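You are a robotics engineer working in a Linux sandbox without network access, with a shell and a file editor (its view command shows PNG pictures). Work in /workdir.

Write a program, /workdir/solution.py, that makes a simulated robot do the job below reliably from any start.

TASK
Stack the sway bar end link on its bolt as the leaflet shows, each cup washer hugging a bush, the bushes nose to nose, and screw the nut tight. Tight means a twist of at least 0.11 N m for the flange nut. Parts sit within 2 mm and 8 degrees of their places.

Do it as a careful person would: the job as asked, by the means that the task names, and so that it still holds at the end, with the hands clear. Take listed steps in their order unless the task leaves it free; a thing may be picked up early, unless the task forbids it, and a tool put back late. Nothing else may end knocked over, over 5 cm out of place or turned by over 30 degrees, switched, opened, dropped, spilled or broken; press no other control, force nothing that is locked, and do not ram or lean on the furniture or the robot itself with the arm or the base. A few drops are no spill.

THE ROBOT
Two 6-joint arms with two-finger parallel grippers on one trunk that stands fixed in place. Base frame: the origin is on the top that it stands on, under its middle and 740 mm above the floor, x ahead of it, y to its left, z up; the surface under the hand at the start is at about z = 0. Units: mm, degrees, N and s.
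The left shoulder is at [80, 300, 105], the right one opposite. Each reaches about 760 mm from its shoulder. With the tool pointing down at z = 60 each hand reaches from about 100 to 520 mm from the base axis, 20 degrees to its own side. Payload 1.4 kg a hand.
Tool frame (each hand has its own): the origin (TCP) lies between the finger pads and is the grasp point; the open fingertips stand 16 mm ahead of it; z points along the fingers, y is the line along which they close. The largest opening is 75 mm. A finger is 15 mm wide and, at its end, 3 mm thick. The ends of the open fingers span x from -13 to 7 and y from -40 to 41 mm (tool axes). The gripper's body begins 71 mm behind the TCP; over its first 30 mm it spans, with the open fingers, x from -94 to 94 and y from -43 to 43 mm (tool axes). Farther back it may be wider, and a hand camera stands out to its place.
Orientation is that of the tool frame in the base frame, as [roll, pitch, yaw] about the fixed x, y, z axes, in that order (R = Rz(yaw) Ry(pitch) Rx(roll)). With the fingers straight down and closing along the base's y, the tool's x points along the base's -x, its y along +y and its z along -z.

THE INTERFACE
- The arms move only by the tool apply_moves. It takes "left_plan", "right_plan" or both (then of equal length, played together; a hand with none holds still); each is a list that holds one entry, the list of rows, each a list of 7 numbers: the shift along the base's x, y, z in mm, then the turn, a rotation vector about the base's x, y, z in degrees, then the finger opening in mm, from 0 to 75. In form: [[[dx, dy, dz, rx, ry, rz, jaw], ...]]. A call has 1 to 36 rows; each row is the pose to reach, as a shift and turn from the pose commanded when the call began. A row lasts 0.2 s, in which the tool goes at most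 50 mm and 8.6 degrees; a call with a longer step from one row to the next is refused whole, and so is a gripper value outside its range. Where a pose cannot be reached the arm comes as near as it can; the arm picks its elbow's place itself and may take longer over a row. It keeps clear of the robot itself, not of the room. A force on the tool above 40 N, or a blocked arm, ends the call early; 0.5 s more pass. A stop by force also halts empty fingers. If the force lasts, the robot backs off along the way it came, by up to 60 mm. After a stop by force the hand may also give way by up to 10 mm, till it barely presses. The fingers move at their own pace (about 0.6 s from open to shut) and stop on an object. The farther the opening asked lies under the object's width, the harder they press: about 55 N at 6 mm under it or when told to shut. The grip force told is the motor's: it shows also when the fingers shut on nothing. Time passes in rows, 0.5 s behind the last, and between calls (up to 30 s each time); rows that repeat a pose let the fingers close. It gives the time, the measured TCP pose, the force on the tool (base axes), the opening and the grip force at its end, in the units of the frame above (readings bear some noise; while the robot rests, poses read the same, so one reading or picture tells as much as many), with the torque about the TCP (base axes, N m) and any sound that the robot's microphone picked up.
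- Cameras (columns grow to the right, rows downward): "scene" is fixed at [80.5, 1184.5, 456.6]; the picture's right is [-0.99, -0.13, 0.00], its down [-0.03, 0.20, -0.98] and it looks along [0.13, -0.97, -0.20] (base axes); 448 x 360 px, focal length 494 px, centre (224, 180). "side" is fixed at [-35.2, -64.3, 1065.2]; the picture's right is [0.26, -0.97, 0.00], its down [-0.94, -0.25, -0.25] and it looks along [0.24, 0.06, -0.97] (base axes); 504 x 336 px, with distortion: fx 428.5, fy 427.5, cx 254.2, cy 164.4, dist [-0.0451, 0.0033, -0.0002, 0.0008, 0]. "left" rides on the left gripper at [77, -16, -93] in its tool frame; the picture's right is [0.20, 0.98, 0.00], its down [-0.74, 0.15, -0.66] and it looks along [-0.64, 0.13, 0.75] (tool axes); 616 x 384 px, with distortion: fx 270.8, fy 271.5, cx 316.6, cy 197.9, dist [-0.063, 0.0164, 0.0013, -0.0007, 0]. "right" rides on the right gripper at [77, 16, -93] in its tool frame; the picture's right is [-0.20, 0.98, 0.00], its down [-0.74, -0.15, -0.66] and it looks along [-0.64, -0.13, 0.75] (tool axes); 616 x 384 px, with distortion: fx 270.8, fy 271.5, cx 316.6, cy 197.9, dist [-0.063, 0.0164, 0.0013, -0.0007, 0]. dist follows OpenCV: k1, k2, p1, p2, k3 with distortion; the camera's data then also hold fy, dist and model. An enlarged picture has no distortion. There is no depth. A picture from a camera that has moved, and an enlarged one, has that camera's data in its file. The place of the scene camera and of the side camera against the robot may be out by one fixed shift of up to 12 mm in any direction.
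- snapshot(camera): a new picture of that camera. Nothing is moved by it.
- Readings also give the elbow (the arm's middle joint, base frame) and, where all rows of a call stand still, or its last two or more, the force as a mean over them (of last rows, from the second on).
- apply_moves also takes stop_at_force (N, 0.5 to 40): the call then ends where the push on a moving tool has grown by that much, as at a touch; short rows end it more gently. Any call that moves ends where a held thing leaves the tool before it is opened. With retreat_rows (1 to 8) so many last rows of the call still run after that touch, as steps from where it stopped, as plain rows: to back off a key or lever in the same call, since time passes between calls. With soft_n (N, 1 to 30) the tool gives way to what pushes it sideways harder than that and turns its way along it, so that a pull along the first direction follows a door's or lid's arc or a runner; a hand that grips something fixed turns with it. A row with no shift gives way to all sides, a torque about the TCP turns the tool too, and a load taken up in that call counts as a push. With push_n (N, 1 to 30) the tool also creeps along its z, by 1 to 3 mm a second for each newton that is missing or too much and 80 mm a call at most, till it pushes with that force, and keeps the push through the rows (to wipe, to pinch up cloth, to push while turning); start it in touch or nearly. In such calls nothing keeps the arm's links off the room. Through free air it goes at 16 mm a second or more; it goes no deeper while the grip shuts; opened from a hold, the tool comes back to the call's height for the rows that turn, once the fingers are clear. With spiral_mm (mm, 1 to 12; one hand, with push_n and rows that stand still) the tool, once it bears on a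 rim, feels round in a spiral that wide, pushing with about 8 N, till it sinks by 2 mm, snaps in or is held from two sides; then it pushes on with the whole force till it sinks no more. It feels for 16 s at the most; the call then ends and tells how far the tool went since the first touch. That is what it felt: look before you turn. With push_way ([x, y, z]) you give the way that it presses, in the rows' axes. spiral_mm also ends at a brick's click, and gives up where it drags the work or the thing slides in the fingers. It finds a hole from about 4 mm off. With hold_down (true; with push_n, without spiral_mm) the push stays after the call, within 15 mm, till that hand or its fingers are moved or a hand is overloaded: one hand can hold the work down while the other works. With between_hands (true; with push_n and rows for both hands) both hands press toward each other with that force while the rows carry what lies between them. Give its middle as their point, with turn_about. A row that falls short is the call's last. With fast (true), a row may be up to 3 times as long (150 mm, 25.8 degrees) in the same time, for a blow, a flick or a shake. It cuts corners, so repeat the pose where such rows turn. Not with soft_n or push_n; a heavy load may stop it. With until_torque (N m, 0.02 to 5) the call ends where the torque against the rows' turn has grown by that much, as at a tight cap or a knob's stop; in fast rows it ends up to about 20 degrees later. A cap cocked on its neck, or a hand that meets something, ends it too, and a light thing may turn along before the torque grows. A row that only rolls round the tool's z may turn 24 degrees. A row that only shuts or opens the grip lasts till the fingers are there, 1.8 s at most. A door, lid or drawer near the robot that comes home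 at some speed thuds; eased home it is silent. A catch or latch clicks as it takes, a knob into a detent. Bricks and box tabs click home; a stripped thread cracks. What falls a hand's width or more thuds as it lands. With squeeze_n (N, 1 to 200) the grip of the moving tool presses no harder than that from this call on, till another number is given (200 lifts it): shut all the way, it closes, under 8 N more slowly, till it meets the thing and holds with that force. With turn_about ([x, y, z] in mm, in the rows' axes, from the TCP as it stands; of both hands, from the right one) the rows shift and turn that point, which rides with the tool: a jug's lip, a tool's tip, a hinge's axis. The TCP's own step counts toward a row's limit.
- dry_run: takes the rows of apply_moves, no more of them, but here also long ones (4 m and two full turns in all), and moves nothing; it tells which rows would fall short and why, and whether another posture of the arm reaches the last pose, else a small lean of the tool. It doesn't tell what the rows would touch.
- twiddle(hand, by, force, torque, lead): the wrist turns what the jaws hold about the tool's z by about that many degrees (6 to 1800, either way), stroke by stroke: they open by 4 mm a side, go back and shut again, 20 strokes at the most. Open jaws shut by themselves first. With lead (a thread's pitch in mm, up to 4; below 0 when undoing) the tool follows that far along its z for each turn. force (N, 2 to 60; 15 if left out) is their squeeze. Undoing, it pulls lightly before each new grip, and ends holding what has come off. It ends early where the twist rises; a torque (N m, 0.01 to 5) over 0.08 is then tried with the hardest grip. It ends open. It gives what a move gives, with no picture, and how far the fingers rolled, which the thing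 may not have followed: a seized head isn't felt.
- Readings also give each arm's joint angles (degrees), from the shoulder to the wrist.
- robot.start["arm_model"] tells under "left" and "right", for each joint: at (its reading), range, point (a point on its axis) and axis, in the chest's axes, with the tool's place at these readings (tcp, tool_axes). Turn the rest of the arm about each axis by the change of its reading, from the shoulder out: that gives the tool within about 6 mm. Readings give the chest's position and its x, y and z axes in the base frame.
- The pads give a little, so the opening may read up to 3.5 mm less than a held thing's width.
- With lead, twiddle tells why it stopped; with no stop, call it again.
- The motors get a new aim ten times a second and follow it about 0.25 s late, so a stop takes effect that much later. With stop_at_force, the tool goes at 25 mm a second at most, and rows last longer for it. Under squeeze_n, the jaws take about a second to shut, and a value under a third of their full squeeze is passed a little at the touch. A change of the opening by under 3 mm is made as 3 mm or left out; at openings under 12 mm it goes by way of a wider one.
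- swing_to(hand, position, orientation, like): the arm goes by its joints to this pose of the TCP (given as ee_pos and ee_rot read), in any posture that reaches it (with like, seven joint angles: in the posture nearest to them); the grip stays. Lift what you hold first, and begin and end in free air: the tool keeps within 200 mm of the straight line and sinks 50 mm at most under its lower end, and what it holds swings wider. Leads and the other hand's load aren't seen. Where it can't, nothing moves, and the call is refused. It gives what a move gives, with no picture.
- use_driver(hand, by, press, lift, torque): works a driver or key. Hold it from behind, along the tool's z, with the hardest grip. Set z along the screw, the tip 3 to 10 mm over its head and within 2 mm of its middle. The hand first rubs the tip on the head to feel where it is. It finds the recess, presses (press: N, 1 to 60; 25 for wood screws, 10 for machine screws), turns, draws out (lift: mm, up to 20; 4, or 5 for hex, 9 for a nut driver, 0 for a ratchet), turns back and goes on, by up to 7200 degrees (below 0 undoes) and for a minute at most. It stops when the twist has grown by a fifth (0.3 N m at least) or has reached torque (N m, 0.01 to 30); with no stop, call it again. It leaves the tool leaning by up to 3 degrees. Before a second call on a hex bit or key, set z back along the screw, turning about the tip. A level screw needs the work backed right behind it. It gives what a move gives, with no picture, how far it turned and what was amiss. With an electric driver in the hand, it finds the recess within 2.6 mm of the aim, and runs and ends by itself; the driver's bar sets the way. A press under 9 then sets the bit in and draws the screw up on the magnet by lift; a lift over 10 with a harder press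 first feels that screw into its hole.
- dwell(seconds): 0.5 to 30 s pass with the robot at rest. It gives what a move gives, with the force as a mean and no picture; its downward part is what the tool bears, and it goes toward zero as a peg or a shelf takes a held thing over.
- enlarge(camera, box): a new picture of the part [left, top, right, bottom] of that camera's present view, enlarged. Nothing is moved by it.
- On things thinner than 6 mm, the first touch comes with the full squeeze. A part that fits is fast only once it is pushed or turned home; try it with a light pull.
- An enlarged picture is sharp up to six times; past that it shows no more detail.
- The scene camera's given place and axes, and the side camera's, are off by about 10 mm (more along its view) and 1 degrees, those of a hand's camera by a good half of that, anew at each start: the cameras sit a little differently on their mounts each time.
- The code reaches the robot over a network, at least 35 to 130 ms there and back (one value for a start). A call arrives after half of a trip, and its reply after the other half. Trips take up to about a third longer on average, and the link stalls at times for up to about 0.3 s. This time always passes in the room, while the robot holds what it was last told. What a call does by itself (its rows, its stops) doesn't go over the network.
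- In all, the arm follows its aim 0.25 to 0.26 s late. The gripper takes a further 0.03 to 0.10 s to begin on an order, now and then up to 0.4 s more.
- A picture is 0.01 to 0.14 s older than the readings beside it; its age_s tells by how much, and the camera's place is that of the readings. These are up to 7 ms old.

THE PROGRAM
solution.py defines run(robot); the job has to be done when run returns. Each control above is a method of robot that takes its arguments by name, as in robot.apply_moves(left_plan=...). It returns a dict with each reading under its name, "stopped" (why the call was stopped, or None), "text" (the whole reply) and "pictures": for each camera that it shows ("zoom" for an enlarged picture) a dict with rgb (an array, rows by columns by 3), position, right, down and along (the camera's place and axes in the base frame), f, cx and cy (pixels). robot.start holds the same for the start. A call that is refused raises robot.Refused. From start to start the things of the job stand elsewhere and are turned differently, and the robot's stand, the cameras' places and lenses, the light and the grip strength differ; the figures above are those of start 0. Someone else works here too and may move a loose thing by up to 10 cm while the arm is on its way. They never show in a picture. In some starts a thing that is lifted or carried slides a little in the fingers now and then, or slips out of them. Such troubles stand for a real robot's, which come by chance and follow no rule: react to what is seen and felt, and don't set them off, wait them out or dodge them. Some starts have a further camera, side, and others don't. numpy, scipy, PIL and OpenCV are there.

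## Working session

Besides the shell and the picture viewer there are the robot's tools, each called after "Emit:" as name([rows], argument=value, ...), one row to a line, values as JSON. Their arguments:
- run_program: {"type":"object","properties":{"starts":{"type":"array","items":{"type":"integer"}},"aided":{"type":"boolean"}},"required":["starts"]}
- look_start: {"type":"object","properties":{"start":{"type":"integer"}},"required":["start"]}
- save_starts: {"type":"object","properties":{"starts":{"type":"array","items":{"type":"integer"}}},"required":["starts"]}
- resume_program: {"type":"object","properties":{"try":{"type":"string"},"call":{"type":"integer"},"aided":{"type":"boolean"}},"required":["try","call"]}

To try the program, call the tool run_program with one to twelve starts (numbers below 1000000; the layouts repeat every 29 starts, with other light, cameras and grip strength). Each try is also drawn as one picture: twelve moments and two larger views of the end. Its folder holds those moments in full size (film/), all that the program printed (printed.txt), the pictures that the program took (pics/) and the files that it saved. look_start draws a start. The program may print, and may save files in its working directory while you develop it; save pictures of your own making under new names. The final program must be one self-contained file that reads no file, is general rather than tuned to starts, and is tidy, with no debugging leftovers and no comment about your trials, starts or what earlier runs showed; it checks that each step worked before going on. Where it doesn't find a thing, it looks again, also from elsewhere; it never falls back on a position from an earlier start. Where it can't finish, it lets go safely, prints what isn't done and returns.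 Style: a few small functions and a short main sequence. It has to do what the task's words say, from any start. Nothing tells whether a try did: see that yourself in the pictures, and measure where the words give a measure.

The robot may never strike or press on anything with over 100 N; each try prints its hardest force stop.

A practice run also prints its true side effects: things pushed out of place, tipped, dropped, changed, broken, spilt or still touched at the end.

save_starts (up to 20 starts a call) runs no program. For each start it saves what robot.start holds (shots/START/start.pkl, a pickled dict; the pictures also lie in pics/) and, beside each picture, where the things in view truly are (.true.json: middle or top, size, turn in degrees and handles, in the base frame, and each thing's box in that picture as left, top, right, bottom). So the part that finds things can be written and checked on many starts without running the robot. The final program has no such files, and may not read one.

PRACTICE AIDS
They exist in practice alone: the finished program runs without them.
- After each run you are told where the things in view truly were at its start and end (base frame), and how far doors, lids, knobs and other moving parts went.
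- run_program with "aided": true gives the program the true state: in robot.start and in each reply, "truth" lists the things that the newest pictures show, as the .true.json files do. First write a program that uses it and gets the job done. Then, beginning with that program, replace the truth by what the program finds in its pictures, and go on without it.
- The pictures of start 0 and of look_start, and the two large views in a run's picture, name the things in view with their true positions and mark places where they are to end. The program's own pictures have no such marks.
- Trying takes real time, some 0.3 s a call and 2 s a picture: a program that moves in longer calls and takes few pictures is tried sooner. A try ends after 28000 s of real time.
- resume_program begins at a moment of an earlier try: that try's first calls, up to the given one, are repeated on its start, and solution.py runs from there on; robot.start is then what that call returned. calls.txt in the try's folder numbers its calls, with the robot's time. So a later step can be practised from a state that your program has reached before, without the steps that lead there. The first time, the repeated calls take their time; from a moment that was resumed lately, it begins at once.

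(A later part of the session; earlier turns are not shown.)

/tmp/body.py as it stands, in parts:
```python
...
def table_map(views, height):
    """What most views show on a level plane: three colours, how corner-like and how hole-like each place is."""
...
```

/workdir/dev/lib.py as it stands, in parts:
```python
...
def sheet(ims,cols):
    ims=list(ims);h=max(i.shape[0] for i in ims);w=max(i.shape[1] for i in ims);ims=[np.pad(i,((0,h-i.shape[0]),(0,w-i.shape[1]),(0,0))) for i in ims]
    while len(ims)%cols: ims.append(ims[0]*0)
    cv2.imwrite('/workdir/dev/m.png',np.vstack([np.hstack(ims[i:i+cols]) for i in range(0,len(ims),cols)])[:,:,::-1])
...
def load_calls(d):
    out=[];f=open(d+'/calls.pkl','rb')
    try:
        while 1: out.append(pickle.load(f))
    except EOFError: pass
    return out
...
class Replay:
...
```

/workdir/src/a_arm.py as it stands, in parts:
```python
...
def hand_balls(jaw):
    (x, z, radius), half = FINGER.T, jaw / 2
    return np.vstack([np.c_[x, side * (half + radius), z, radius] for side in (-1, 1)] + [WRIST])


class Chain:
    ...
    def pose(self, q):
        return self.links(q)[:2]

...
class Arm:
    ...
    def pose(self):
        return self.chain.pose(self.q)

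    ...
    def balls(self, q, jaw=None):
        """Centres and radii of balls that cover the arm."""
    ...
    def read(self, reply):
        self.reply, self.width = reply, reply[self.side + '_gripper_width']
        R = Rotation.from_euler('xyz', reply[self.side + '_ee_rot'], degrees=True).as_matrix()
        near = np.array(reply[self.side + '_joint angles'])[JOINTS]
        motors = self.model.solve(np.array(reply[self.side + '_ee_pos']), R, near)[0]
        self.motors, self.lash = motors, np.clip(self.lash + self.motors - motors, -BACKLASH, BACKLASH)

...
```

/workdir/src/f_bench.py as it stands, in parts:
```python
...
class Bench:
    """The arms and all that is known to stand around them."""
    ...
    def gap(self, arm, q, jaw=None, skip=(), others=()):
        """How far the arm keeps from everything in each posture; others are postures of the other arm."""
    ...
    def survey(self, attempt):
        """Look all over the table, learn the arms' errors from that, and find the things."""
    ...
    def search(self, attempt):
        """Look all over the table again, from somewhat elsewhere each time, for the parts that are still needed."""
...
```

Emit:
run_program(starts=[65,94,123,152])

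```text
start 65: the program ran to its end; ended at 191 s after 127 calls; force stops 0; side effects: none; picture: runs/029_start65/film.png
truly, at the start (base frame, mm): cup washer middle [297.0, 260.0, 27.0], turned -90.0 degrees; blue link bush middle [329.0, -418.0, 10.0], turned -93.0 degrees; blue link bush middle [371.0, -334.0, 22.0], turned -84.0 degrees; cup washer middle [297.0, 200.0, 24.0], turned -90.0 degrees; spacer tube middle [336.0, 48.0, 8.0], turned 1.0 degrees; cup washer middle [353.0, 200.0, 27.0], turned -90.0 degrees; yellow link bush middle [470.0, -278.0, 10.0], turned 160.0 degrees; yellow link bush middle [427.0, -328.0, 22.0], turned -84.0 degrees; cup washer middle [353.0, 260.0, 24.0], turned -90.0 degrees; flange nut middle [162.0, 247.0, 6.0], turned 34.0 degrees; bush board middle [392.0, -271.0, 11.0], turned -84.0 degrees; washer board middle [325.0, 200.0, 15.0], turned -90.0 degrees; end link leaflet middle [520.0, 64.0, 133.0], turned -84.0 degrees
truly, at the end (base frame, mm): cup washer middle [297.0, 260.0, 27.0], turned -90.0 degrees; blue link bush middle [329.0, -418.0, 10.0], turned -93.0 degrees; blue link bush middle [371.0, -334.0, 22.0], turned -84.0 degrees; cup washer middle [297.0, 200.0, 24.0], turned -90.0 degrees; spacer tube middle [336.0, 48.0, 8.0], turned 1.0 degrees; cup washer middle [353.0, 200.0, 27.0], turned -90.0 degrees; yellow link bush middle [470.0, -278.0, 10.0], turned 160.0 degrees; yellow link bush middle [427.0, -328.0, 22.0], turned -84.0 degrees; cup washer middle [353.0, 260.0, 24.0], turned -90.0 degrees; flange nut middle [162.0, 247.0, 6.0], turned 34.0 degrees; washer board middle [325.0, 200.0, 15.0], turned -90.0 degrees; bush board middle [392.0, -271.0, 11.0], turned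 -84.0 degrees; end link leaflet middle [520.0, 64.0, 133.0], turned -84.0 degrees

start 94: the program ran to its end; ended at 275 s after 187 calls; force stops 0; side effects: none; picture: runs/029_start94/film.png
truly, at the start (base frame, mm): cup washer middle [297.0, 260.0, 27.0], turned -90.0 degrees; blue link bush middle [329.0, -418.0, 10.0], turned -93.0 degrees; blue link bush middle [371.0, -334.0, 22.0], turned -84.0 degrees; cup washer middle [297.0, 200.0, 24.0], turned -90.0 degrees; spacer tube middle [336.0, 48.0, 8.0], turned 1.0 degrees; cup washer middle [353.0, 200.0, 27.0], turned -90.0 degrees; yellow link bush middle [470.0, -278.0, 10.0], turned 160.0 degrees; yellow link bush middle [427.0, -328.0, 22.0], turned -84.0 degrees; cup washer middle [353.0, 260.0, 24.0], turned -90.0 degrees; flange nut middle [162.0, 247.0, 6.0], turned 34.0 degrees; bush board middle [392.0, -271.0, 11.0], turned -84.0 degrees; washer board middle [325.0, 200.0, 15.0], turned -90.0 degrees; end link leaflet middle [520.0, 64.0, 133.0], turned -84.0 degrees
truly, at the end (base frame, mm): cup washer middle [297.0, 260.0, 27.0], turned -90.0 degrees; blue link bush middle [329.0, -418.0, 10.0], turned -93.0 degrees; blue link bush middle [371.0, -334.0, 22.0], turned -84.0 degrees; cup washer middle [297.0, 200.0, 24.0], turned -90.0 degrees; spacer tube middle [336.0, 48.0, 8.0], turned 1.0 degrees; cup washer middle [353.0, 200.0, 27.0], turned -90.0 degrees; yellow link bush middle [470.0, -278.0, 10.0], turned 160.0 degrees; yellow link bush middle [427.0, -328.0, 22.0], turned -84.0 degrees; cup washer middle [353.0, 260.0, 24.0], turned -90.0 degrees; flange nut middle [154.0, 17.0, 6.0], turned -45.0 degrees; washer board middle [325.0, 200.0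, 15.0], turned -90.0 degrees; bush board middle [392.0, -271.0, 11.0], turned -84.0 degrees; end link leaflet middle [520.0, 64.0, 133.0], turned -84.0 degrees

start 123: the program ran to its end; ended at 258 s after 174 calls; force stops 0; side effects: none; picture: runs/029_start123/film.png
truly, at the start (base frame, mm): cup washer middle [297.0, 260.0, 27.0], turned -90.0 degrees; blue link bush middle [329.0, -418.0, 10.0], turned -93.0 degrees; blue link bush middle [371.0, -334.0, 22.0], turned -84.0 degrees; cup washer middle [297.0, 200.0, 24.0], turned -90.0 degrees; spacer tube middle [336.0, 48.0, 8.0], turned 1.0 degrees; cup washer middle [353.0, 200.0, 27.0], turned -90.0 degrees; yellow link bush middle [470.0, -278.0, 10.0], turned 160.0 degrees; yellow link bush middle [427.0, -328.0, 22.0], turned -84.0 degrees; cup washer middle [353.0, 260.0, 24.0], turned -90.0 degrees; flange nut middle [162.0, 247.0, 6.0], turned 34.0 degrees; bush board middle [392.0, -271.0, 11.0], turned -84.0 degrees; washer board middle [325.0, 200.0, 15.0], turned -90.0 degrees; end link leaflet middle [520.0, 64.0, 133.0], turned -84.0 degrees
truly, at the end (base frame, mm): cup washer middle [297.0, 260.0, 27.0], turned -90.0 degrees; blue link bush middle [329.0, -418.0, 10.0], turned -93.0 degrees; blue link bush middle [371.0, -334.0, 22.0], turned -84.0 degrees; cup washer middle [297.0, 200.0, 24.0], turned -90.0 degrees; spacer tube middle [336.0, 48.0, 8.0], turned 1.0 degrees; cup washer middle [353.0, 200.0, 27.0], turned -90.0 degrees; yellow link bush middle [470.0, -278.0, 10.0], turned 160.0 degrees; yellow link bush middle [427.0, -328.0, 22.0], turned -84.0 degrees; cup washer middle [353.0, 260.0, 24.0], turned -90.0 degrees; flange nut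 middle [152.0, 16.0, 6.0], turned 76.0 degrees; washer board middle [325.0, 200.0, 15.0], turned -90.0 degrees; end link leaflet middle [520.0, 64.0, 133.0], turned -84.0 degrees; bush board middle [392.0, -271.0, 11.0], turned -84.0 degrees

start 152: the program ran to its end; ended at 248 s after 177 calls; force stops 0; side effects: none; picture: runs/029_start152/film.png
truly, at the start (base frame, mm): cup washer middle [297.0, 260.0, 27.0], turned -90.0 degrees; blue link bush middle [329.0, -418.0, 10.0], turned -93.0 degrees; blue link bush middle [371.0, -334.0, 22.0], turned -84.0 degrees; cup washer middle [297.0, 200.0, 24.0], turned -90.0 degrees; spacer tube middle [336.0, 48.0, 8.0], turned 1.0 degrees; cup washer middle [353.0, 200.0, 27.0], turned -90.0 degrees; yellow link bush middle [470.0, -278.0, 10.0], turned 160.0 degrees; yellow link bush middle [427.0, -328.0, 22.0], turned -84.0 degrees; cup washer middle [353.0, 260.0, 24.0], turned -90.0 degrees; flange nut middle [162.0, 247.0, 6.0], turned 34.0 degrees; bush board middle [392.0, -271.0, 11.0], turned -84.0 degrees; washer board middle [325.0, 200.0, 15.0], turned -90.0 degrees; end link leaflet middle [520.0, 64.0, 133.0], turned -84.0 degrees
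truly, at the end (base frame, mm): cup washer middle [297.0, 260.0, 27.0], turned -90.0 degrees; blue link bush middle [329.0, -418.0, 10.0], turned -93.0 degrees; blue link bush middle [371.0, -334.0, 22.0], turned -84.0 degrees; cup washer middle [297.0, 200.0, 24.0], turned -90.0 degrees; spacer tube middle [336.0, 48.0, 8.0], turned 1.0 degrees; cup washer middle [353.0, 200.0, 27.0], turned -90.0 degrees; yellow link bush middle [470.0, -278.0, 10.0], turned 160.0 degrees; yellow link bush middle [427.0, -328.0, 22.0], turned -84.0 degrees; cup washer middle [353.0, 260.0, 24.0], turned -90.0 degrees; flange nut middle [154.0, 106.0, 6.0], turned -7.0 degrees; washer board middle [325.0, 200.0, 15.0], turned -90.0 degrees; end link leaflet middle [520.0, 64.0, 133.0], turned -84.0 degrees; bush board middle [392.0, -271.0, 11.0], turned -84.0 degrees
```

```bash
cd /workdir; for s in 65 94 123 152; do echo == $s; sed -n '/checkpoint 0/,$p' runs/029_start$s/log.txt | grep -v -E "travel|stand by|held|beside" | cut -c1-160; tail -3 runs/029_start$s/printed.txt; done
```

```text
== 65
[127 43] checkpoint 0 127
[127 43] TROUBLE no nut lies where a hand can take it
== 94
[88 25] checkpoint 0 88
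[91 26] refused True right 2.72 [ 79.  38.  86.  11.  80. -16.] [ 20. -40. 104.  67.  90. -29.]
[92 26] refused True right 2.98 [ 78.  35.  94.   1.  79. -15.] [ 20. -40. 104.  67.  90. -29.]
[95 26] refused True right 3.3 [ 79.  41.  78.  21.  82. -16.] [ 22. -40. 100.  69.  91. -30.]
[98 26] refused True right 3.89 [ 80.  45.  68.  31.  83. -16.] [ 20. -40.  99.  69.  94. -32.]
[101 27] refused True right 4.53 [ 80.  51.  57.  42.  84. -17.] [ 23. -40.  93.  74.  92. -32.]
[104 27] refused True left 4.8 [ -6. -31. 154.  65.  56. -93.] [ -0.  -4. 118.  62.  44.   5.]
[107 27] refused True right 5.93 [ 80.  58.  41.  55.  86. -17.] [ 17. -40.  89.  80.  92. -35.]
[108 28] refused True right 8.11 [ 87.  55.  50.  51. 119.  43.] [ 17. -40.  89.  80.  92. -35.]
[109 29] refused False left 1.65 [ 28. -30. 150.  59.  84. -58.] [ -0.  -4. 118.  62.  44.   5.]
[110 29] refused False left 1.66 [ 20. -30. 150.  58. 100.  53.] [ -0.  -4. 118.  62.  44.   5.]
[111 29] refused False left 1.69 [ 22. -33. 151.  60.  78. -63.] [ -0.  -4. 118.  62.  44.   5.]
[112 30] refused False left 1.69 [ 25. -33. 151.  58. 105.  58.] [ -0.  -4. 118.  62.  44.   5.]
[113 30] refused False left 1.76 [ 33. -26. 148.  59.  88. -53.] [ -0.  -4. 118.  62.  44.   5.]
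[114 30] refused False left 1.81 [ 11. -21. 146.  59.  92.  44.] [ -0.  -4. 118.  62.  44.   5.]
[115 31] refused False left 2.17 [ 15. -34. 152.  60.  73. -70.] [ -0.  -4. 118.  62.  44.   5.]
[116 31] refused False left 2.2 [ 39. -26. 149.  68. 117. 104.] [ -0.  -4. 118.  62.  44.   5.]
[117 31] refused False left 2.24 [ 31. -36. 153.  59. 110.  64.] [ -0.  -4. 118.  62.  44.   5.]
[118 31] refused False left 2.28 [  15.  -27.  149.   67.   72. -102.] [ -0.  -4. 118.  62.  44.   5.]
[119 32] refused False left 2.28 [ 32. -29. 149.  66. 112.  96.] [ -0.  -4. 118.  62.  44.   5.]
[120 32] refused False left 2.43 [ 22. -29. 149.  66.  77. -95.] [ -0.  -4. 118.  62.  44.   5.]
[121 32] refused False left 2.43 [ 25. -29. 149.  66. 107.  99.] [ -0.  -4. 118.  62.  44.   5.]
[122 33] refused False left 2.45 [  8. -27. 149.  67.  67. -99.] [ -0.  -4. 118.  62.  44.   5.]
[123 33] refused False right 2.47 [ 79.  38.  86.  11.  80. -16.] [ 17. -40.  89.  80.  92. -35.]
[124 33] refused False left 2.5 [ 32. -26. 148.  68. 112. 106.] [ -0.  -4. 118.  62.  44.   5.]
[125 33] refused False left 2.51 [ 25. -30. 150.  64. 107.  89.] [ -0.  -4. 118.  62.  44.   5.]
[126 34] refused False left 2.55 [ 15. -29. 150.  65.  72. -92.] [ -0.  -4. 118.  62.  44.   5.]
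[127 34] refused False left 2.6 [  8. -35. 153.  61.  67. -77.] [ -0.  -4. 118.  62.  44.   5.]
[128 34] refused False left 2.61 [ 22. -30. 150.  64.  77. -84.] [ -0.  -4. 118.  62.  44.   5.]
[129 34] refused False left 2.64 [ 28. -30. 150.  61.  83. -68.] [ -0.  -4. 118.  62.  44.   5.]
[130 35] refused False left 2.64 [ 19. -30. 150.  61. 101.  72.] [ -0.  -4. 118.  62.  44.   5.]
[131 35] refused False left 2.65 [ 19. -30. 150.  60. 101.  62.] [ -0.  -4. 118.  62.  44.   5.]
[132 35] refused False left 2.65 [ 29. -30. 150.  62.  82. -78.] [ -0.  -4. 118.  62.  44.   5.]
[133 36] plan nut 1 False right 2.66 [172.17 245.82   5.18] [ 73.67  46.28  69.23  31.25  58.49 -45.17] 31.0 78.51 45.0 [ 2.61  0.   15.11]
[139 37] before nut [170.57 246.98   3.09] [-0.01  0.02  1.  ] 0.63
[141 37] made up [0.62 0.67 0.5 ] [0.2, -3.0, 0.8]
[142 37] gripped 18.5 49.9 [0.82 1.71 1.06] [-1.7, -1.7, -0.4]
[143 37] put down [110.   100.    19.66] 113.66
[150 37] look [110. 100.   6.] right 0.83
[153 38] find nut [110.39 105.79   4.83] [-0.   -0.02  1.  ] 0.77
[154 39] plan nut 1 True right -0.24 [110.39 105.79   4.83] [ 81.68  17.75 109.84  23.49  73.86 -33.47] 31.0 78.51 30.0 [ 1.7   0.   15.81]
[158 39] before nut [110.95 105.99   4.09] [ 0.   -0.01  1.  ] 0.78
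[160 39] made up [ 0.65 -0.8   0.31] [0.2, -1.1, 0.5]
[161 39] gripped 16.0 49.7 [ 0.64 -1.12 -0.51] [0.4, -1.1, 1.9]
[173 40] align [1.23 5.7 ] 0.2 [-1.1 -1.9] [311.77 -31.22 188.  ] [-0.25 -2.74  6.6 ] 8.14 [-0.66 -0.66 -1.03]
[176 41] align [0.66 1.11] 0.34 [0.8 0. ] [312.09 -31.52 188.  ] [0.68 1.68 4.66] 6.19 [ 0.   -1.56 -1.67]
[177 41] aligned [ 0.34  0.56 -0.16]
[177 41] put down [160.    10.    21.94] 117.0
== 123
[84 25] checkpoint 0 84
[87 25] refused True right 2.82 [ 79.  37.  87.   9.  80. -16.] [ 30. -39. 103.  66. 100. -20.]
[90 26] refused True right 3.42 [ 79.  40.  79.  19.  82. -16.] [ 32. -40.  98.  68. 105. -22.]
[91 26] refused True right 3.64 [ 78.  35.  95.  -0.  79. -15.] [ 32. -40.  98.  68. 105. -22.]
[94 26] refused True right 4.04 [ 80.  44.  70.  29.  83. -17.] [ 24. -40.  93.  75.  99. -27.]
[95 27] refused True right 4.68 [ 80.  49.  59.  40.  84. -17.] [ 24. -40.  93.  75.  99. -27.]
[98 27] refused True left 5.0 [ -5. -32. 154.  65.  57. -92.] [  7. -19. 107.  62.  65.   6.]
[99 27] refused True right 6.08 [ 81.  56.  45.  52.  86. -17.] [ 24. -40.  93.  75.  99. -27.]
[102 27] refused True right 7.59 [ 86.  59.  41.  58. 114.  43.] [ 25. -40.  86.  82.  94. -25.]
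[103 28] refused True right 8.29 [ 87.  53.  52.  48. 119.  42.] [ 25. -40.  86.  82.  94. -25.]
[104 29] refused False left 1.58 [ 29. -30. 150.  59.  85. -56.] [  7. -19. 107.  62.  65.   6.]
[105 29] refused False left 1.59 [ 20. -30. 150.  59. 101.  54.] [  7. -19. 107.  62.  65.   6.]
[106 29] refused False left 1.69 [ 34. -26. 148.  59.  89. -51.] [  7. -19. 107.  62.  65.   6.]
[107 30] refused False left 1.75 [ 11. -21. 146.  60.  93.  46.] [  7. -19. 107.  62.  65.   6.]
[108 30] refused False left 1.83 [ 26. -33. 151.  59. 106.  60.] [  7. -19. 107.  62.  65.   6.]
[109 30] refused False left 1.88 [ 23. -33. 151.  60.  79. -62.] [  7. -19. 107.  62.  65.   6.]
[110 31] refused False left 2.28 [  16.  -27.  148.   67.   73. -100.] [  7. -19. 107.  62.  65.   6.]
[111 31] refused False left 2.37 [ 16. -35. 152.  60.  74. -68.] [  7. -19. 107.  62.  65.   6.]
[112 31] refused False left 2.42 [ 33. -36. 152.  59. 111.  66.] [  7. -19. 107.  62.  65.   6.]
[113 31] refused False left 2.44 [ 26. -28. 149.  67. 108. 101.] [  7. -19. 107.  62.  65.   6.]
[114 32] refused False left 2.47 [ 33. -28. 149.  66. 113.  98.] [  7. -19. 107.  62.  65.   6.]
[115 32] refused False left 2.49 [ 40. -26. 148.  68. 117. 106.] [  7. -19. 107.  62.  65.   6.]
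[116 32] refused False right 2.57 [ 79.  37.  87.   9.  80. -16.] [ 25. -40.  86.  82.  94. -25.]
[117 33] refused False left 2.58 [ 20. -30. 150.  60. 102.  64.] [  7. -19. 107.  62.  65.   6.]
[118 33] refused False left 2.62 [ 23. -29. 149.  66.  78. -93.] [  7. -19. 107.  62.  65.   6.]
[119 33] refused False left 2.65 [ 29. -30. 149.  61.  84. -66.] [  7. -19. 107.  62.  65.   6.]
[120 33] refused False left 2.66 [  9. -28. 149.  67.  68. -97.] [  7. -19. 107.  62.  65.   6.]
[121 34] plan nut 1 False left 2.7 [170.67 245.89   3.98] [ 36.77 -20.37 145.48  59.4   93.15 -38.91] 31.0 -21.59 0.0 [-0.5 -0.  16.4]
[125 34] before nut [170.38 245.19   4.22] [-0.02  0.05  1.  ] 0.58
[130 34] made up [-0.53  2.   -1.14] [2.5, 1.9, 2.9]
[131 34] gripped 16.0 49.8 [-0.56  1.94 -1.08] [2.0, 3.0, 3.7]
[132 34] put down [170.    50.    21.66] 109.82
[140 35] look [170.  50.   6.] left 0.52
[141 35] find nut [171.42  46.23   3.74] [-0.    0.03  1.  ] 0.64
[144 36] plan nut 1 True right -0.14 [171.42  46.23   3.74] [ 78.47   8.79 120.38  21.69 101.02  14.91] 31.0 78.89 30.0 [ 1.7   0.   15.81]
[149 36] before nut [173.32  46.67   4.12] [-0.02 -0.01  1.  ] 0.72
[151 36] made up [-0.98  0.06 -0.39] [0.0, -1.1, 0.7]
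[152 36] gripped 16.0 49.9 [-1.06 -0.01 -0.5 ] [-0.5, -0.7, 1.4]
[163 38] align [1.04 0.71] 0.4 [-0.1 -1.1] [310.28 -30.78 188.  ] [-0.62  0.61  8.19] 8.97 [-0.09  2.16  0.04]
[164 38] aligned [-0.63 -0.7   0.62]
[164 38] put down [160.    10.    21.59] 116.37
== 152
[88 25] checkpoint 0 88
[91 25] refused True right 2.75 [ 79.  37.  88.   9.  80. -15.] [ 34. -40. 102.  72. 108. -14.]
[94 25] refused True right 3.33 [ 79.  40.  80.  19.  82. -16.] [ 32. -40.  99.  72. 104. -19.]
[97 26] refused True right 3.92 [ 80.  44.  71.  29.  83. -16.] [ 24. -40.  94.  74.  94. -19.]
[98 26] refused True right 4.55 [ 80.  49.  60.  39.  85. -16.] [ 24. -40.  94.  74.  94. -19.]
[101 26] refused True left 4.74 [ -5. -33. 154.  65.  57. -91.] [  7. -19. 101.  74.  69.  -5.]
[104 27] refused True right 5.91 [ 80.  56.  45.  52.  86. -16.] [ 23. -40.  92.  73.  93. -29.]
[107 27] refused True right 7.51 [ 85.  59.  41.  57. 115.  43.] [ 25. -40.  88.  78.  98. -25.]
[108 27] refused True right 8.21 [ 87.  54.  52.  48. 119.  43.] [ 25. -40.  88.  78.  98. -25.]
[109 28] refused False left 1.52 [ 27. -33. 151.  59. 106.  60.] [  7. -19. 101.  74.  69.  -5.]
[110 29] refused False left 1.58 [ 24. -33. 151.  60.  80. -62.] [  7. -19. 101.  74.  69.  -5.]
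[111 29] refused False left 1.62 [ 29. -30. 150.  59.  85. -56.] [  7. -19. 101.  74.  69.  -5.]
[112 29] refused False left 1.62 [ 21. -30. 150.  59. 101.  55.] [  7. -19. 101.  74.  69.  -5.]
[113 29] refused False left 1.72 [ 35. -26. 148.  60.  89. -51.] [  7. -19. 101.  74.  69.  -5.]
[114 30] refused False left 1.78 [ 12. -21. 146.  60.  93.  46.] [  7. -19. 101.  74.  69.  -5.]
[115 30] refused False left 2.07 [ 17. -35. 152.  60.  74. -68.] [  7. -19. 101.  74.  69.  -5.]
[116 30] refused False left 2.12 [ 33. -35. 152.  59. 112.  66.] [  7. -19. 101.  74.  69.  -5.]
[117 31] refused False left 2.17 [  17.  -27.  149.   67.   73. -100.] [  7. -19. 101.  74.  69.  -5.]
[118 31] refused False left 2.18 [ 34. -28. 149.  66. 113.  98.] [  7. -19. 101.  74.  69.  -5.]
[119 31] refused False left 2.28 [ 40. -26. 148.  68. 118. 106.] [  7. -19. 101.  74.  69.  -5.]
[120 31] refused False left 2.36 [ 10. -28. 149.  66.  68. -97.] [  7. -19. 101.  74.  69.  -5.]
[121 32] refused False left 2.4 [ 23. -29. 149.  66.  78. -93.] [  7. -19. 101.  74.  69.  -5.]
[122 32] refused False left 2.41 [ 27. -29. 149.  65. 108.  91.] [  7. -19. 101.  74.  69.  -5.]
[123 32] refused False left 2.43 [ 27. -28. 149.  67. 108. 101.] [  7. -19. 101.  74.  69.  -5.]
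[124 32] refused False left 2.46 [ 17. -30. 150.  65.  73. -89.] [  7. -19. 101.  74.  69.  -5.]
[125 33] refused False right 2.5 [ 79.  37.  88.   9.  80. -15.] [ 25. -40.  88.  78.  98. -25.]
[126 33] refused False left 2.51 [ 10. -35. 153.  61.  69. -75.] [  7. -19. 101.  74.  69.  -5.]
[127 33] refused False left 2.51 [  24.  -28.  149.   68.   79. -103.] [  7. -19. 101.  74.  69.  -5.]
[128 34] refused False left 2.51 [ 23. -30. 150.  64.  78. -82.] [  7. -19. 101.  74.  69.  -5.]
[129 34] refused False left 2.56 [ 27. -31. 150.  63. 108.  81.] [  7. -19. 101.  74.  69.  -5.]
[130 34] refused False left 2.6 [ 30. -30. 149.  63.  84. -76.] [  7. -19. 101.  74.  69.  -5.]
[131 34] refused False left 2.6 [ 20. -30. 149.  62. 103.  74.] [  7. -19. 101.  74.  69.  -5.]
[132 35] refused False left 2.61 [ 30. -30. 149.  61.  84. -66.] [  7. -19. 101.  74.  69.  -5.]
[133 35] refused False left 2.61 [ 34. -30. 150.  64. 113.  88.] [  7. -19. 101.  74.  69.  -5.]
[134 35] refused False left 2.61 [ 20. -30. 149.  64. 103.  84.] [  7. -19. 101.  74.  69.  -5.]
[135 35] refused False left 2.61 [ 21. -30. 150.  60. 102.  64.] [  7. -19. 101.  74.  69.  -5.]
[136 36] refused False left 2.61 [ 24. -31. 150.  61.  79. -72.] [  7. -19. 101.  74.  69.  -5.]
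[137 36] refused False left 2.61 [ 27. -32. 150.  61. 107.  70.] [  7. -19. 101.  74.  69.  -5.]
[138 36] refused False left 2.62 [ 41. -29. 150.  66. 118.  95.] [  7. -19. 101.  74.  69.  -5.]
[139 36] refused False left 2.62 [ 30. -29. 149.  64.  83. -86.] [  7. -19. 101.  74.  69.  -5.]
[140 37] refused False left 2.67 [ 20. -30. 149.  65. 103.  94.] [  7. -19. 101.  74.  69.  -5.]
[141 37] plan nut 1 False right 2.67 [171.61 245.73   5.36] [ 73.71  45.41  71.31  28.76  58.44 -44.65] 31.0 78.58 45.0 [ 2.61 -0.   15.11]
[147 38] before nut [169.8  247.19   3.61] [-0.03  0.03  1.  ] 0.61
[149 38] stopped right None [ 73.58  46.77  68.05  32.66  58.26 -45.22] [ 74.03  47.32  67.57  32.35  58.72 -44.85]
[149 38] made up [ 2.42 -2.99  2.32] [-0.1, -2.4, -0.3]
[150 38] gripped 18.5 50.4 [ 3.27 -0.75  3.26] [-0.3, -0.9, 0.0]
[151 38] put down [160.    90.    21.87] 114.33
[158 38] look [160.  90.   6.] right 0.75
[161 39] find nut [161.21 103.47   5.77] [-0.01 -0.01  1.  ] 0.75
[164 39] plan nut 1 True right -0.18 [161.21 103.47   5.77] [ 75.01  19.17 107.73  24.32  74.65 -32.48] 31.0 78.58 30.0 [ 1.7   0.   15.81]
[168 39] before nut [161.34 104.06   5.08] [ 0.   -0.01  1.  ] 0.79
[173 39] made up [-0.55  1.18 -3.  ] [0.7, 1.6, -0.2]
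[174 39] gripped 20.3 50.0 [-0.8   0.85 -2.9 ] [0.0, 1.3, 0.4]
[177 39] TROUBLE the fingers did not get hold of the nut
```

```bash
cd /workdir; cat > dev/t2.py <<'E'
exec(open('/workdir/dev/lib.py').read())
import re
E=[]
for f in glob.glob('runs/02[0-9]_start*/log.txt'):
    last=None
    for l in open(f):
        n=re.match(r'\[(\d+) ',l)
        if ' before ' in l: last=int(n[1])
        if 'made up' in l:
            e=np.array(re.search(r'made up \[([^\]]*)\]',l)[1].split(),float); E.append(np.r_[e,int(n[1])-last])
E=np.array(E)
for n in range(2,6):
    e=E[E[:,3]==n]; 
    if len(e): print(n,len(e),e[:,:3].mean(0),e[:,:3].std(0),np.percentile(e[:,2],[0,5,95,100]))
calls=load_calls('runs/029_start152')
for i in range(167,175):
    r=calls[i][2]; print(calls[i][0], r.get('right_ee_pos'), r.get('right_joint angles'))
b=Bench(Replay('runs/029_start65'))
G={}
def mo(views,attempt): G['v']=views
b.map_out=mo
b.survey(0); views=G['v']
maps = {height: table_map(views, height) for height in (10, 23, 45, 55)}
metal = np.array([maps[10][..., 3], maps[23][..., 3], maps[45][..., 4], maps[55][..., 4]])
i,j=(170-70)//2,(246+680)//2
print(metal[:,i-4:i+5,j-4:j+5].max((1,2)))
ims=[np.clip(np.exp(maps[10][...,0])*120,0,255)]+[np.clip(m*200,0,255) for m in metal[:2]]
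sheet([cv2.resize(np.dstack([m]*3).astype(np.uint8),None,fx=1.3,fy=1.3) for m in ims],1)
E
python dev/t2.py; grep -E "look|find" runs/029_start65/log.txt | cut -c1-70 | paste - - | tail -22
```

```text
2 121 [-0.24 -0.04  0.4 ] [0.63 0.64 0.66] [-1.21 -0.75  1.38  2.32]
3 30 [-0.2   0.01 -0.34] [0.55 0.59 0.68] [-1.45 -1.24  0.85  1.44]
4 7 [-0.07  0.45 -0.41] [0.88 0.64 0.74] [-1.51 -1.38  0.5   0.54]
5 54 [ 0.41  0.05 -0.28] [2.27 1.16 2.4 ] [-3.19 -2.7   2.51 13.11]
enlarge None None
apply_moves [151.4, 106.4, 42.5] [74.3, 16.6, 0.0, 107.4, 27.1, 74.4, -33.0]
apply_moves [148.2, 116.6, 25.4] [75.1, 19.6, 0.0, 107.7, 23.3, 74.6, -31.9]
apply_moves [148.7, 116.4, 25.6] [75.0, 19.5, 0.0, 107.8, 23.3, 74.5, -32.0]
apply_moves [148.4, 116.1, 25.7] [75.0, 19.5, 0.0, 107.8, 23.3, 74.3, -32.2]
apply_moves [149.1, 115.5, 25.8] [74.9, 19.4, 0.0, 107.8, 23.4, 74.3, -32.2]
apply_moves [148.7, 115.2, 25.9] [74.8, 19.4, 0.0, 107.8, 23.5, 74.1, -32.3]
apply_moves [148.7, 115.1, 25.9] [74.8, 19.4, 0.0, 107.8, 23.6, 74.1, -32.3]
calibrated 6016 0.22 [ 0.18 -0.51 -0.   -0.65 -0.05 -0.41  0.07 -0.19 -0.04 -0.38 -0.07 -0.23] 
 [[ -0.43  -0.11   0.11  -6.03  -2.91  -0.26   0.    -0.48  -0.02  -0.39  -1.36  -0.46  -4.49   1.9    8.81  -0.13  -0.09  -0.26 -15.04   3.35   0.98  -0.01  -0.45   0.01]
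 [ -0.97  -0.15   0.72   1.85  -1.04   2.94   0.    -0.49  -0.15  -0.12  -1.11  -0.62   3.29  -2.44  -6.5    0.44   0.08   0.6   15.04  -3.35  -0.98  -0.03  -0.76  -0.03]]
[1.98 1.97 0.01 0.01]
[76 21] look [306. 196.  20.] left 0.59	[79 22] find washer [303.85 198.47  25.05] [ 0.01 -0.01 -1.  ] 0.8
[79 22] look [306. 260.  20.] left 0.01	[80 22] find washer [304.32 257.85  28.29] [-0.    0.01  1.  ] 0.82
[80 22] look [172. 246.   8.] left 0.64	[84 23] look [338.  24.  18.] left 0.69
[87 24] find tube [342.89  45.02   7.72] [ 0.01 -1.   -0.01] 0.77	[87 25] look [284. -30.  18.] left 0.57
[90 25] find None	[90 26] look [326. -70.   8.] right 0.68
[94 27] find None	[94 27] look [286. -66.   8.] left 0.43
[95 28] find None	[95 28] look [280.   2.  18.] left 0.15
[96 29] find None	[96 29] look [338.  68.  18.] left 0.1
[97 30] find None	[97 30] look [280.  18.  18.] left 0.21
[98 31] find None	[98 31] look [326.   2.   8.] left 0.07
[99 32] find None	[99 32] look [300.  16.   8.] left 0.08
[100 33] find None	[100 34] look [280. -86.   8.] right 0.57
[103 35] find None	[103 35] look [ 490. -282.    8.] right 0.77
[107 36] find None	[107 36] look [278. 112.   8.] left 0.57
[110 37] find None	[110 37] look [ 472. -302.    8.] right 0.15
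[111 38] find None	[111 38] look [ 486. -294.    8.] right 0.09
[112 39] find None	[112 40] look [308. 238.  18.] left 0.59
[115 40] find None	[115 40] look [ 458. -260.   18.] right 0.58
[118 41] find None	[118 41] look [344. -86.   8.] right 0.62
[121 42] find None	[121 42] look [386. 110.   8.] left 0.61
[124 43] find None	[124 43] look [ 368. -280.    8.] right 0.58
[127 43] find None	
```

View /workdir/dev/m.png

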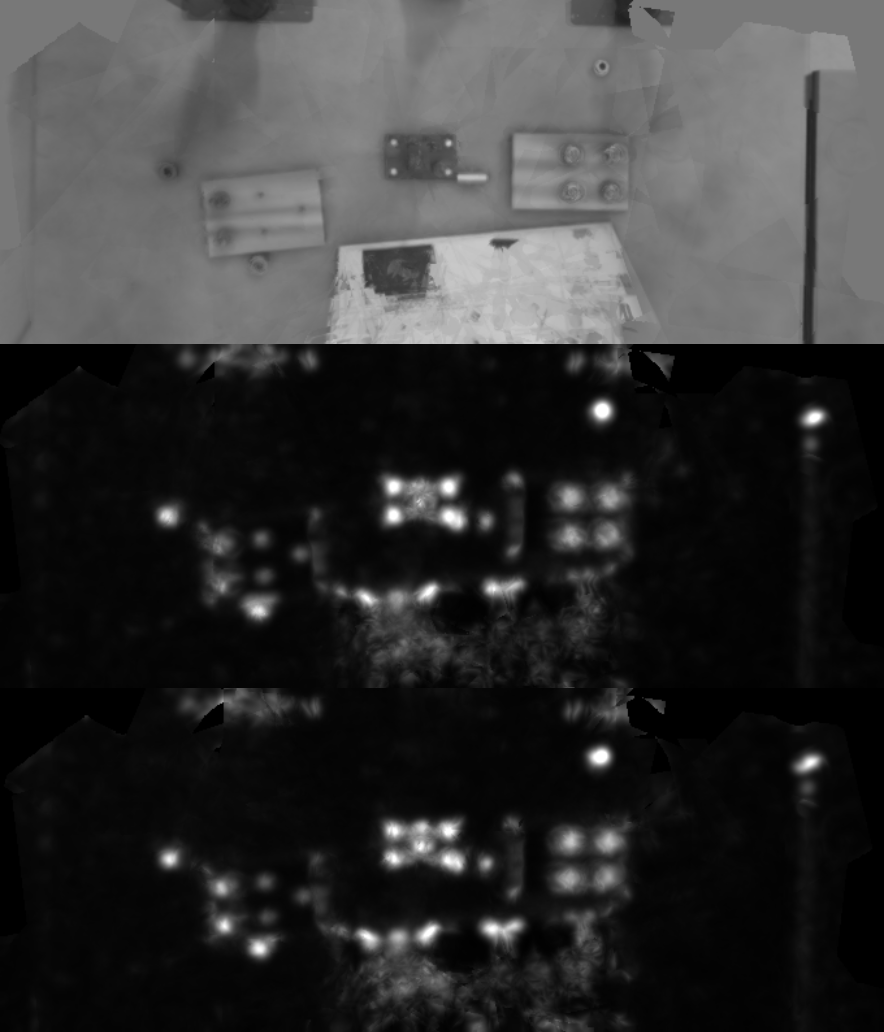

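```bash
cd /workdir; grep -A12 "look \[172" runs/029_start65/log.txt | cut -c1-200; python - <<'E'
exec(open('/workdir/dev/lib.py').read())
calls=load_calls('runs/029_start65')
for i in range(80,84): print(calls[i][2]['text'][:300])
import re
from collections import Counter
C=Counter()
for d in glob.glob('runs/02[0-5]_start*'):
    if not os.path.exists(d+'/calls.pkl'): continue
    for n,k,r in load_calls(d):
        if n=='dry_run' and 'short' in r['text']: C[d[5:],re.search(r'\(row \d+: ([^;]*)',r['text'])[1]]+=1
for k,v in sorted(C.items()): print(k,v)
E
grep -h "out of reach" runs/02[0-5]*/log.txt | cut -c1-200 | head
```

```text
[80 22] look [172. 246.   8.] left 0.64
[81 22] out of reach [array([ 11.77, -13.43, 117.97,  70.04,  90.35,  15.75]), array([ 23.56, -19.2 , 128.07,  84.  ,  84.04,  29.3 ])]
[82 22] out of reach [array([ 11.77, -13.43, 117.97,  70.04,  90.35,  15.75]), array([ 23.56, -19.2 , 128.07,  84.  ,  84.04,  29.3 ])]
[83 22] out of reach [array([ 11.77, -13.43, 117.97,  70.04,  90.35,  15.75]), array([ 23.56, -19.2 , 128.07,  84.  ,  84.04,  29.3 ])]
[84 22] out of reach [array([ 11.77, -13.43, 117.97,  70.04,  90.35,  15.75]), array([ 23.56, -19.2 , 128.07,  84.  ,  84.04,  29.3 ])]
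[84 23] look [338.  24.  18.] left 0.69
[85 23] travel left [ 26.37   4.66 104.07  52.79  73.61  27.38] 0
[87 24] find tube [342.89  45.02   7.72] [ 0.01 -1.   -0.01] 0.77
[87 25] look [284. -30.  18.] left 0.57
[88 25] travel left [ 32.57   7.23 105.53  58.22  78.02  25.7 ] 0
[90 25] find None
[90 26] look [326. -70.   8.] right 0.68
[91 26] travel right [16.54 18.33 98.37 63.77 65.35  3.9 ] 1
left hand would fall short: row 12 (row 12: the arm would meet the robot's body; short by 5.0 mm and 1.0 degrees; no clear posture reaches the last pose from here; it does with the tool turned by [23.0, -19.0, -6.0] degrees about the base axes)
left hand would fall short: row 12 (row 12: the arm would meet the robot's body; short by 5.0 mm and 1.0 degrees; no clear posture reaches the last pose from here; it does with the tool turned by [23.0, -19.0, -6.0] degrees about the base axes)
left hand would fall short: row 12 (row 12: the arm would meet the robot's body; short by 5.0 mm and 1.0 degrees; no clear posture reaches the last pose from here; it does with the tool turned by [23.0, -19.0, -6.0] degrees about the base axes)
left hand would fall short: row 12 (row 12: the arm would meet the robot's body; short by 5.0 mm and 1.0 degrees; no clear posture reaches the last pose from here; it does with the tool turned by [23.0, -19.0, -6.0] degrees about the base axes)
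('020_start34', "the arm would meet the robot's body") 1
('025_start40', 'the arm would meet the other arm') 3
('025_start41', "the arm would meet the robot's body") 8
('025_start44', 'the arm would meet the other arm') 1
('025_start65', 'the arm would meet the other arm') 59
('025_start65', "the arm would meet the robot's body") 44
[933 72] out of reach [array([ 56.42,   8.1 , 118.33,  71.56, 105.06, -18.49]), array([ 47.34, -14.12, 132.88,  80.28, 104.48,   0.52]), array([ 12.74, -15.33, 125.27,  69.49, 101.18, -20.85]), array(
[911 141] out of reach [array([-23.92, -38.07, 128.3 ,  84.  , 121.74,  15.57]), array([ -4.76, -37.58, 127.26,  84.  , 111.75,  -3.32])]
[912 141] out of reach [array([-23.92, -38.07, 128.3 ,  84.  , 121.74,  15.57]), array([ -4.76, -37.58, 127.26,  84.  , 111.75,  -3.32])]
[913 141] out of reach [array([-23.92, -38.07, 128.3 ,  84.  , 121.74,  15.57]), array([ -4.76, -37.58, 127.26,  84.  , 111.75,  -3.32])]
[914 141] out of reach [array([-23.92, -38.07, 128.3 ,  84.  , 121.74,  15.57]), array([ -4.76, -37.58, 127.26,  84.  , 111.75,  -3.32])]
[1242 193] out of reach [array([ -0.62, -16.18, 118.82,  74.35,  58.11, -55.06]), array([ -2.34, -40.  , 130.  ,  84.  ,  74.64, -19.14])]
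[1243 193] out of reach [array([ -0.62, -16.18, 118.82,  74.35,  58.11, -55.06]), array([ -2.34, -40.  , 130.  ,  84.  ,  74.64, -19.14])]
[1244 193] out of reach [array([ -0.62, -16.18, 118.82,  74.35,  58.11, -55.06]), array([ -2.34, -40.  , 130.  ,  84.  ,  74.64, -19.14])]
[1245 193] out of reach [array([ -0.62, -16.18, 118.82,  74.35,  58.11, -55.06]), array([ -2.34, -40.  , 130.  ,  84.  ,  74.64, -19.14])]
```

```bash
cd /workdir; python - <<'E'
exec(open('/workdir/dev/lib.py').read())
b=Bench(Replay('runs/029_start65')); arm=b.arms[0]
for q in ([ 23.56, -19.2 , 128.07,  84.  ,  84.04,  29.3 ],[ -4.76, -37.58, 127.26,  84.  , 111.75,  -3.32],[ -2.34, -40.  , 130.  ,  84.  ,  74.64, -19.14],[ 47.34, -14.12, 132.88,  80.28, 104.48,   0.52],[-23.92, -38.07, 128.3 ,  84.  , 121.74,  15.57],[ 11.77, -13.43, 117.97,  70.04,  90.35,  15.75]):
    q=np.array(q); balls,r=arm.balls(q,75); n=len(hand_balls(75))
    print((b.feet[0].gap(balls)-r)[:-10].min(), (distance.cdist(balls[:n],balls[-10:-5])-r[:n,None]-43).min(), arm.chain.pose(q)[0])
E
```

```text
32.81134047966594 19.180858824842375 [129.27 227.61 108.63]
60.130675584232385 -6.591972615722526 [137.87 370.93 143.83]
52.551760924407645 -18.4105360518761 [138.51 273.21 125.26]
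21.4512668375626 -26.011468054769004 [143.88 269.65  87.66]
72.57765709105914 -19.69977322274014 [102.57 404.16 145.94]
126.96177622423372 39.35535731232734 [243.46 250.7  114.99]
```

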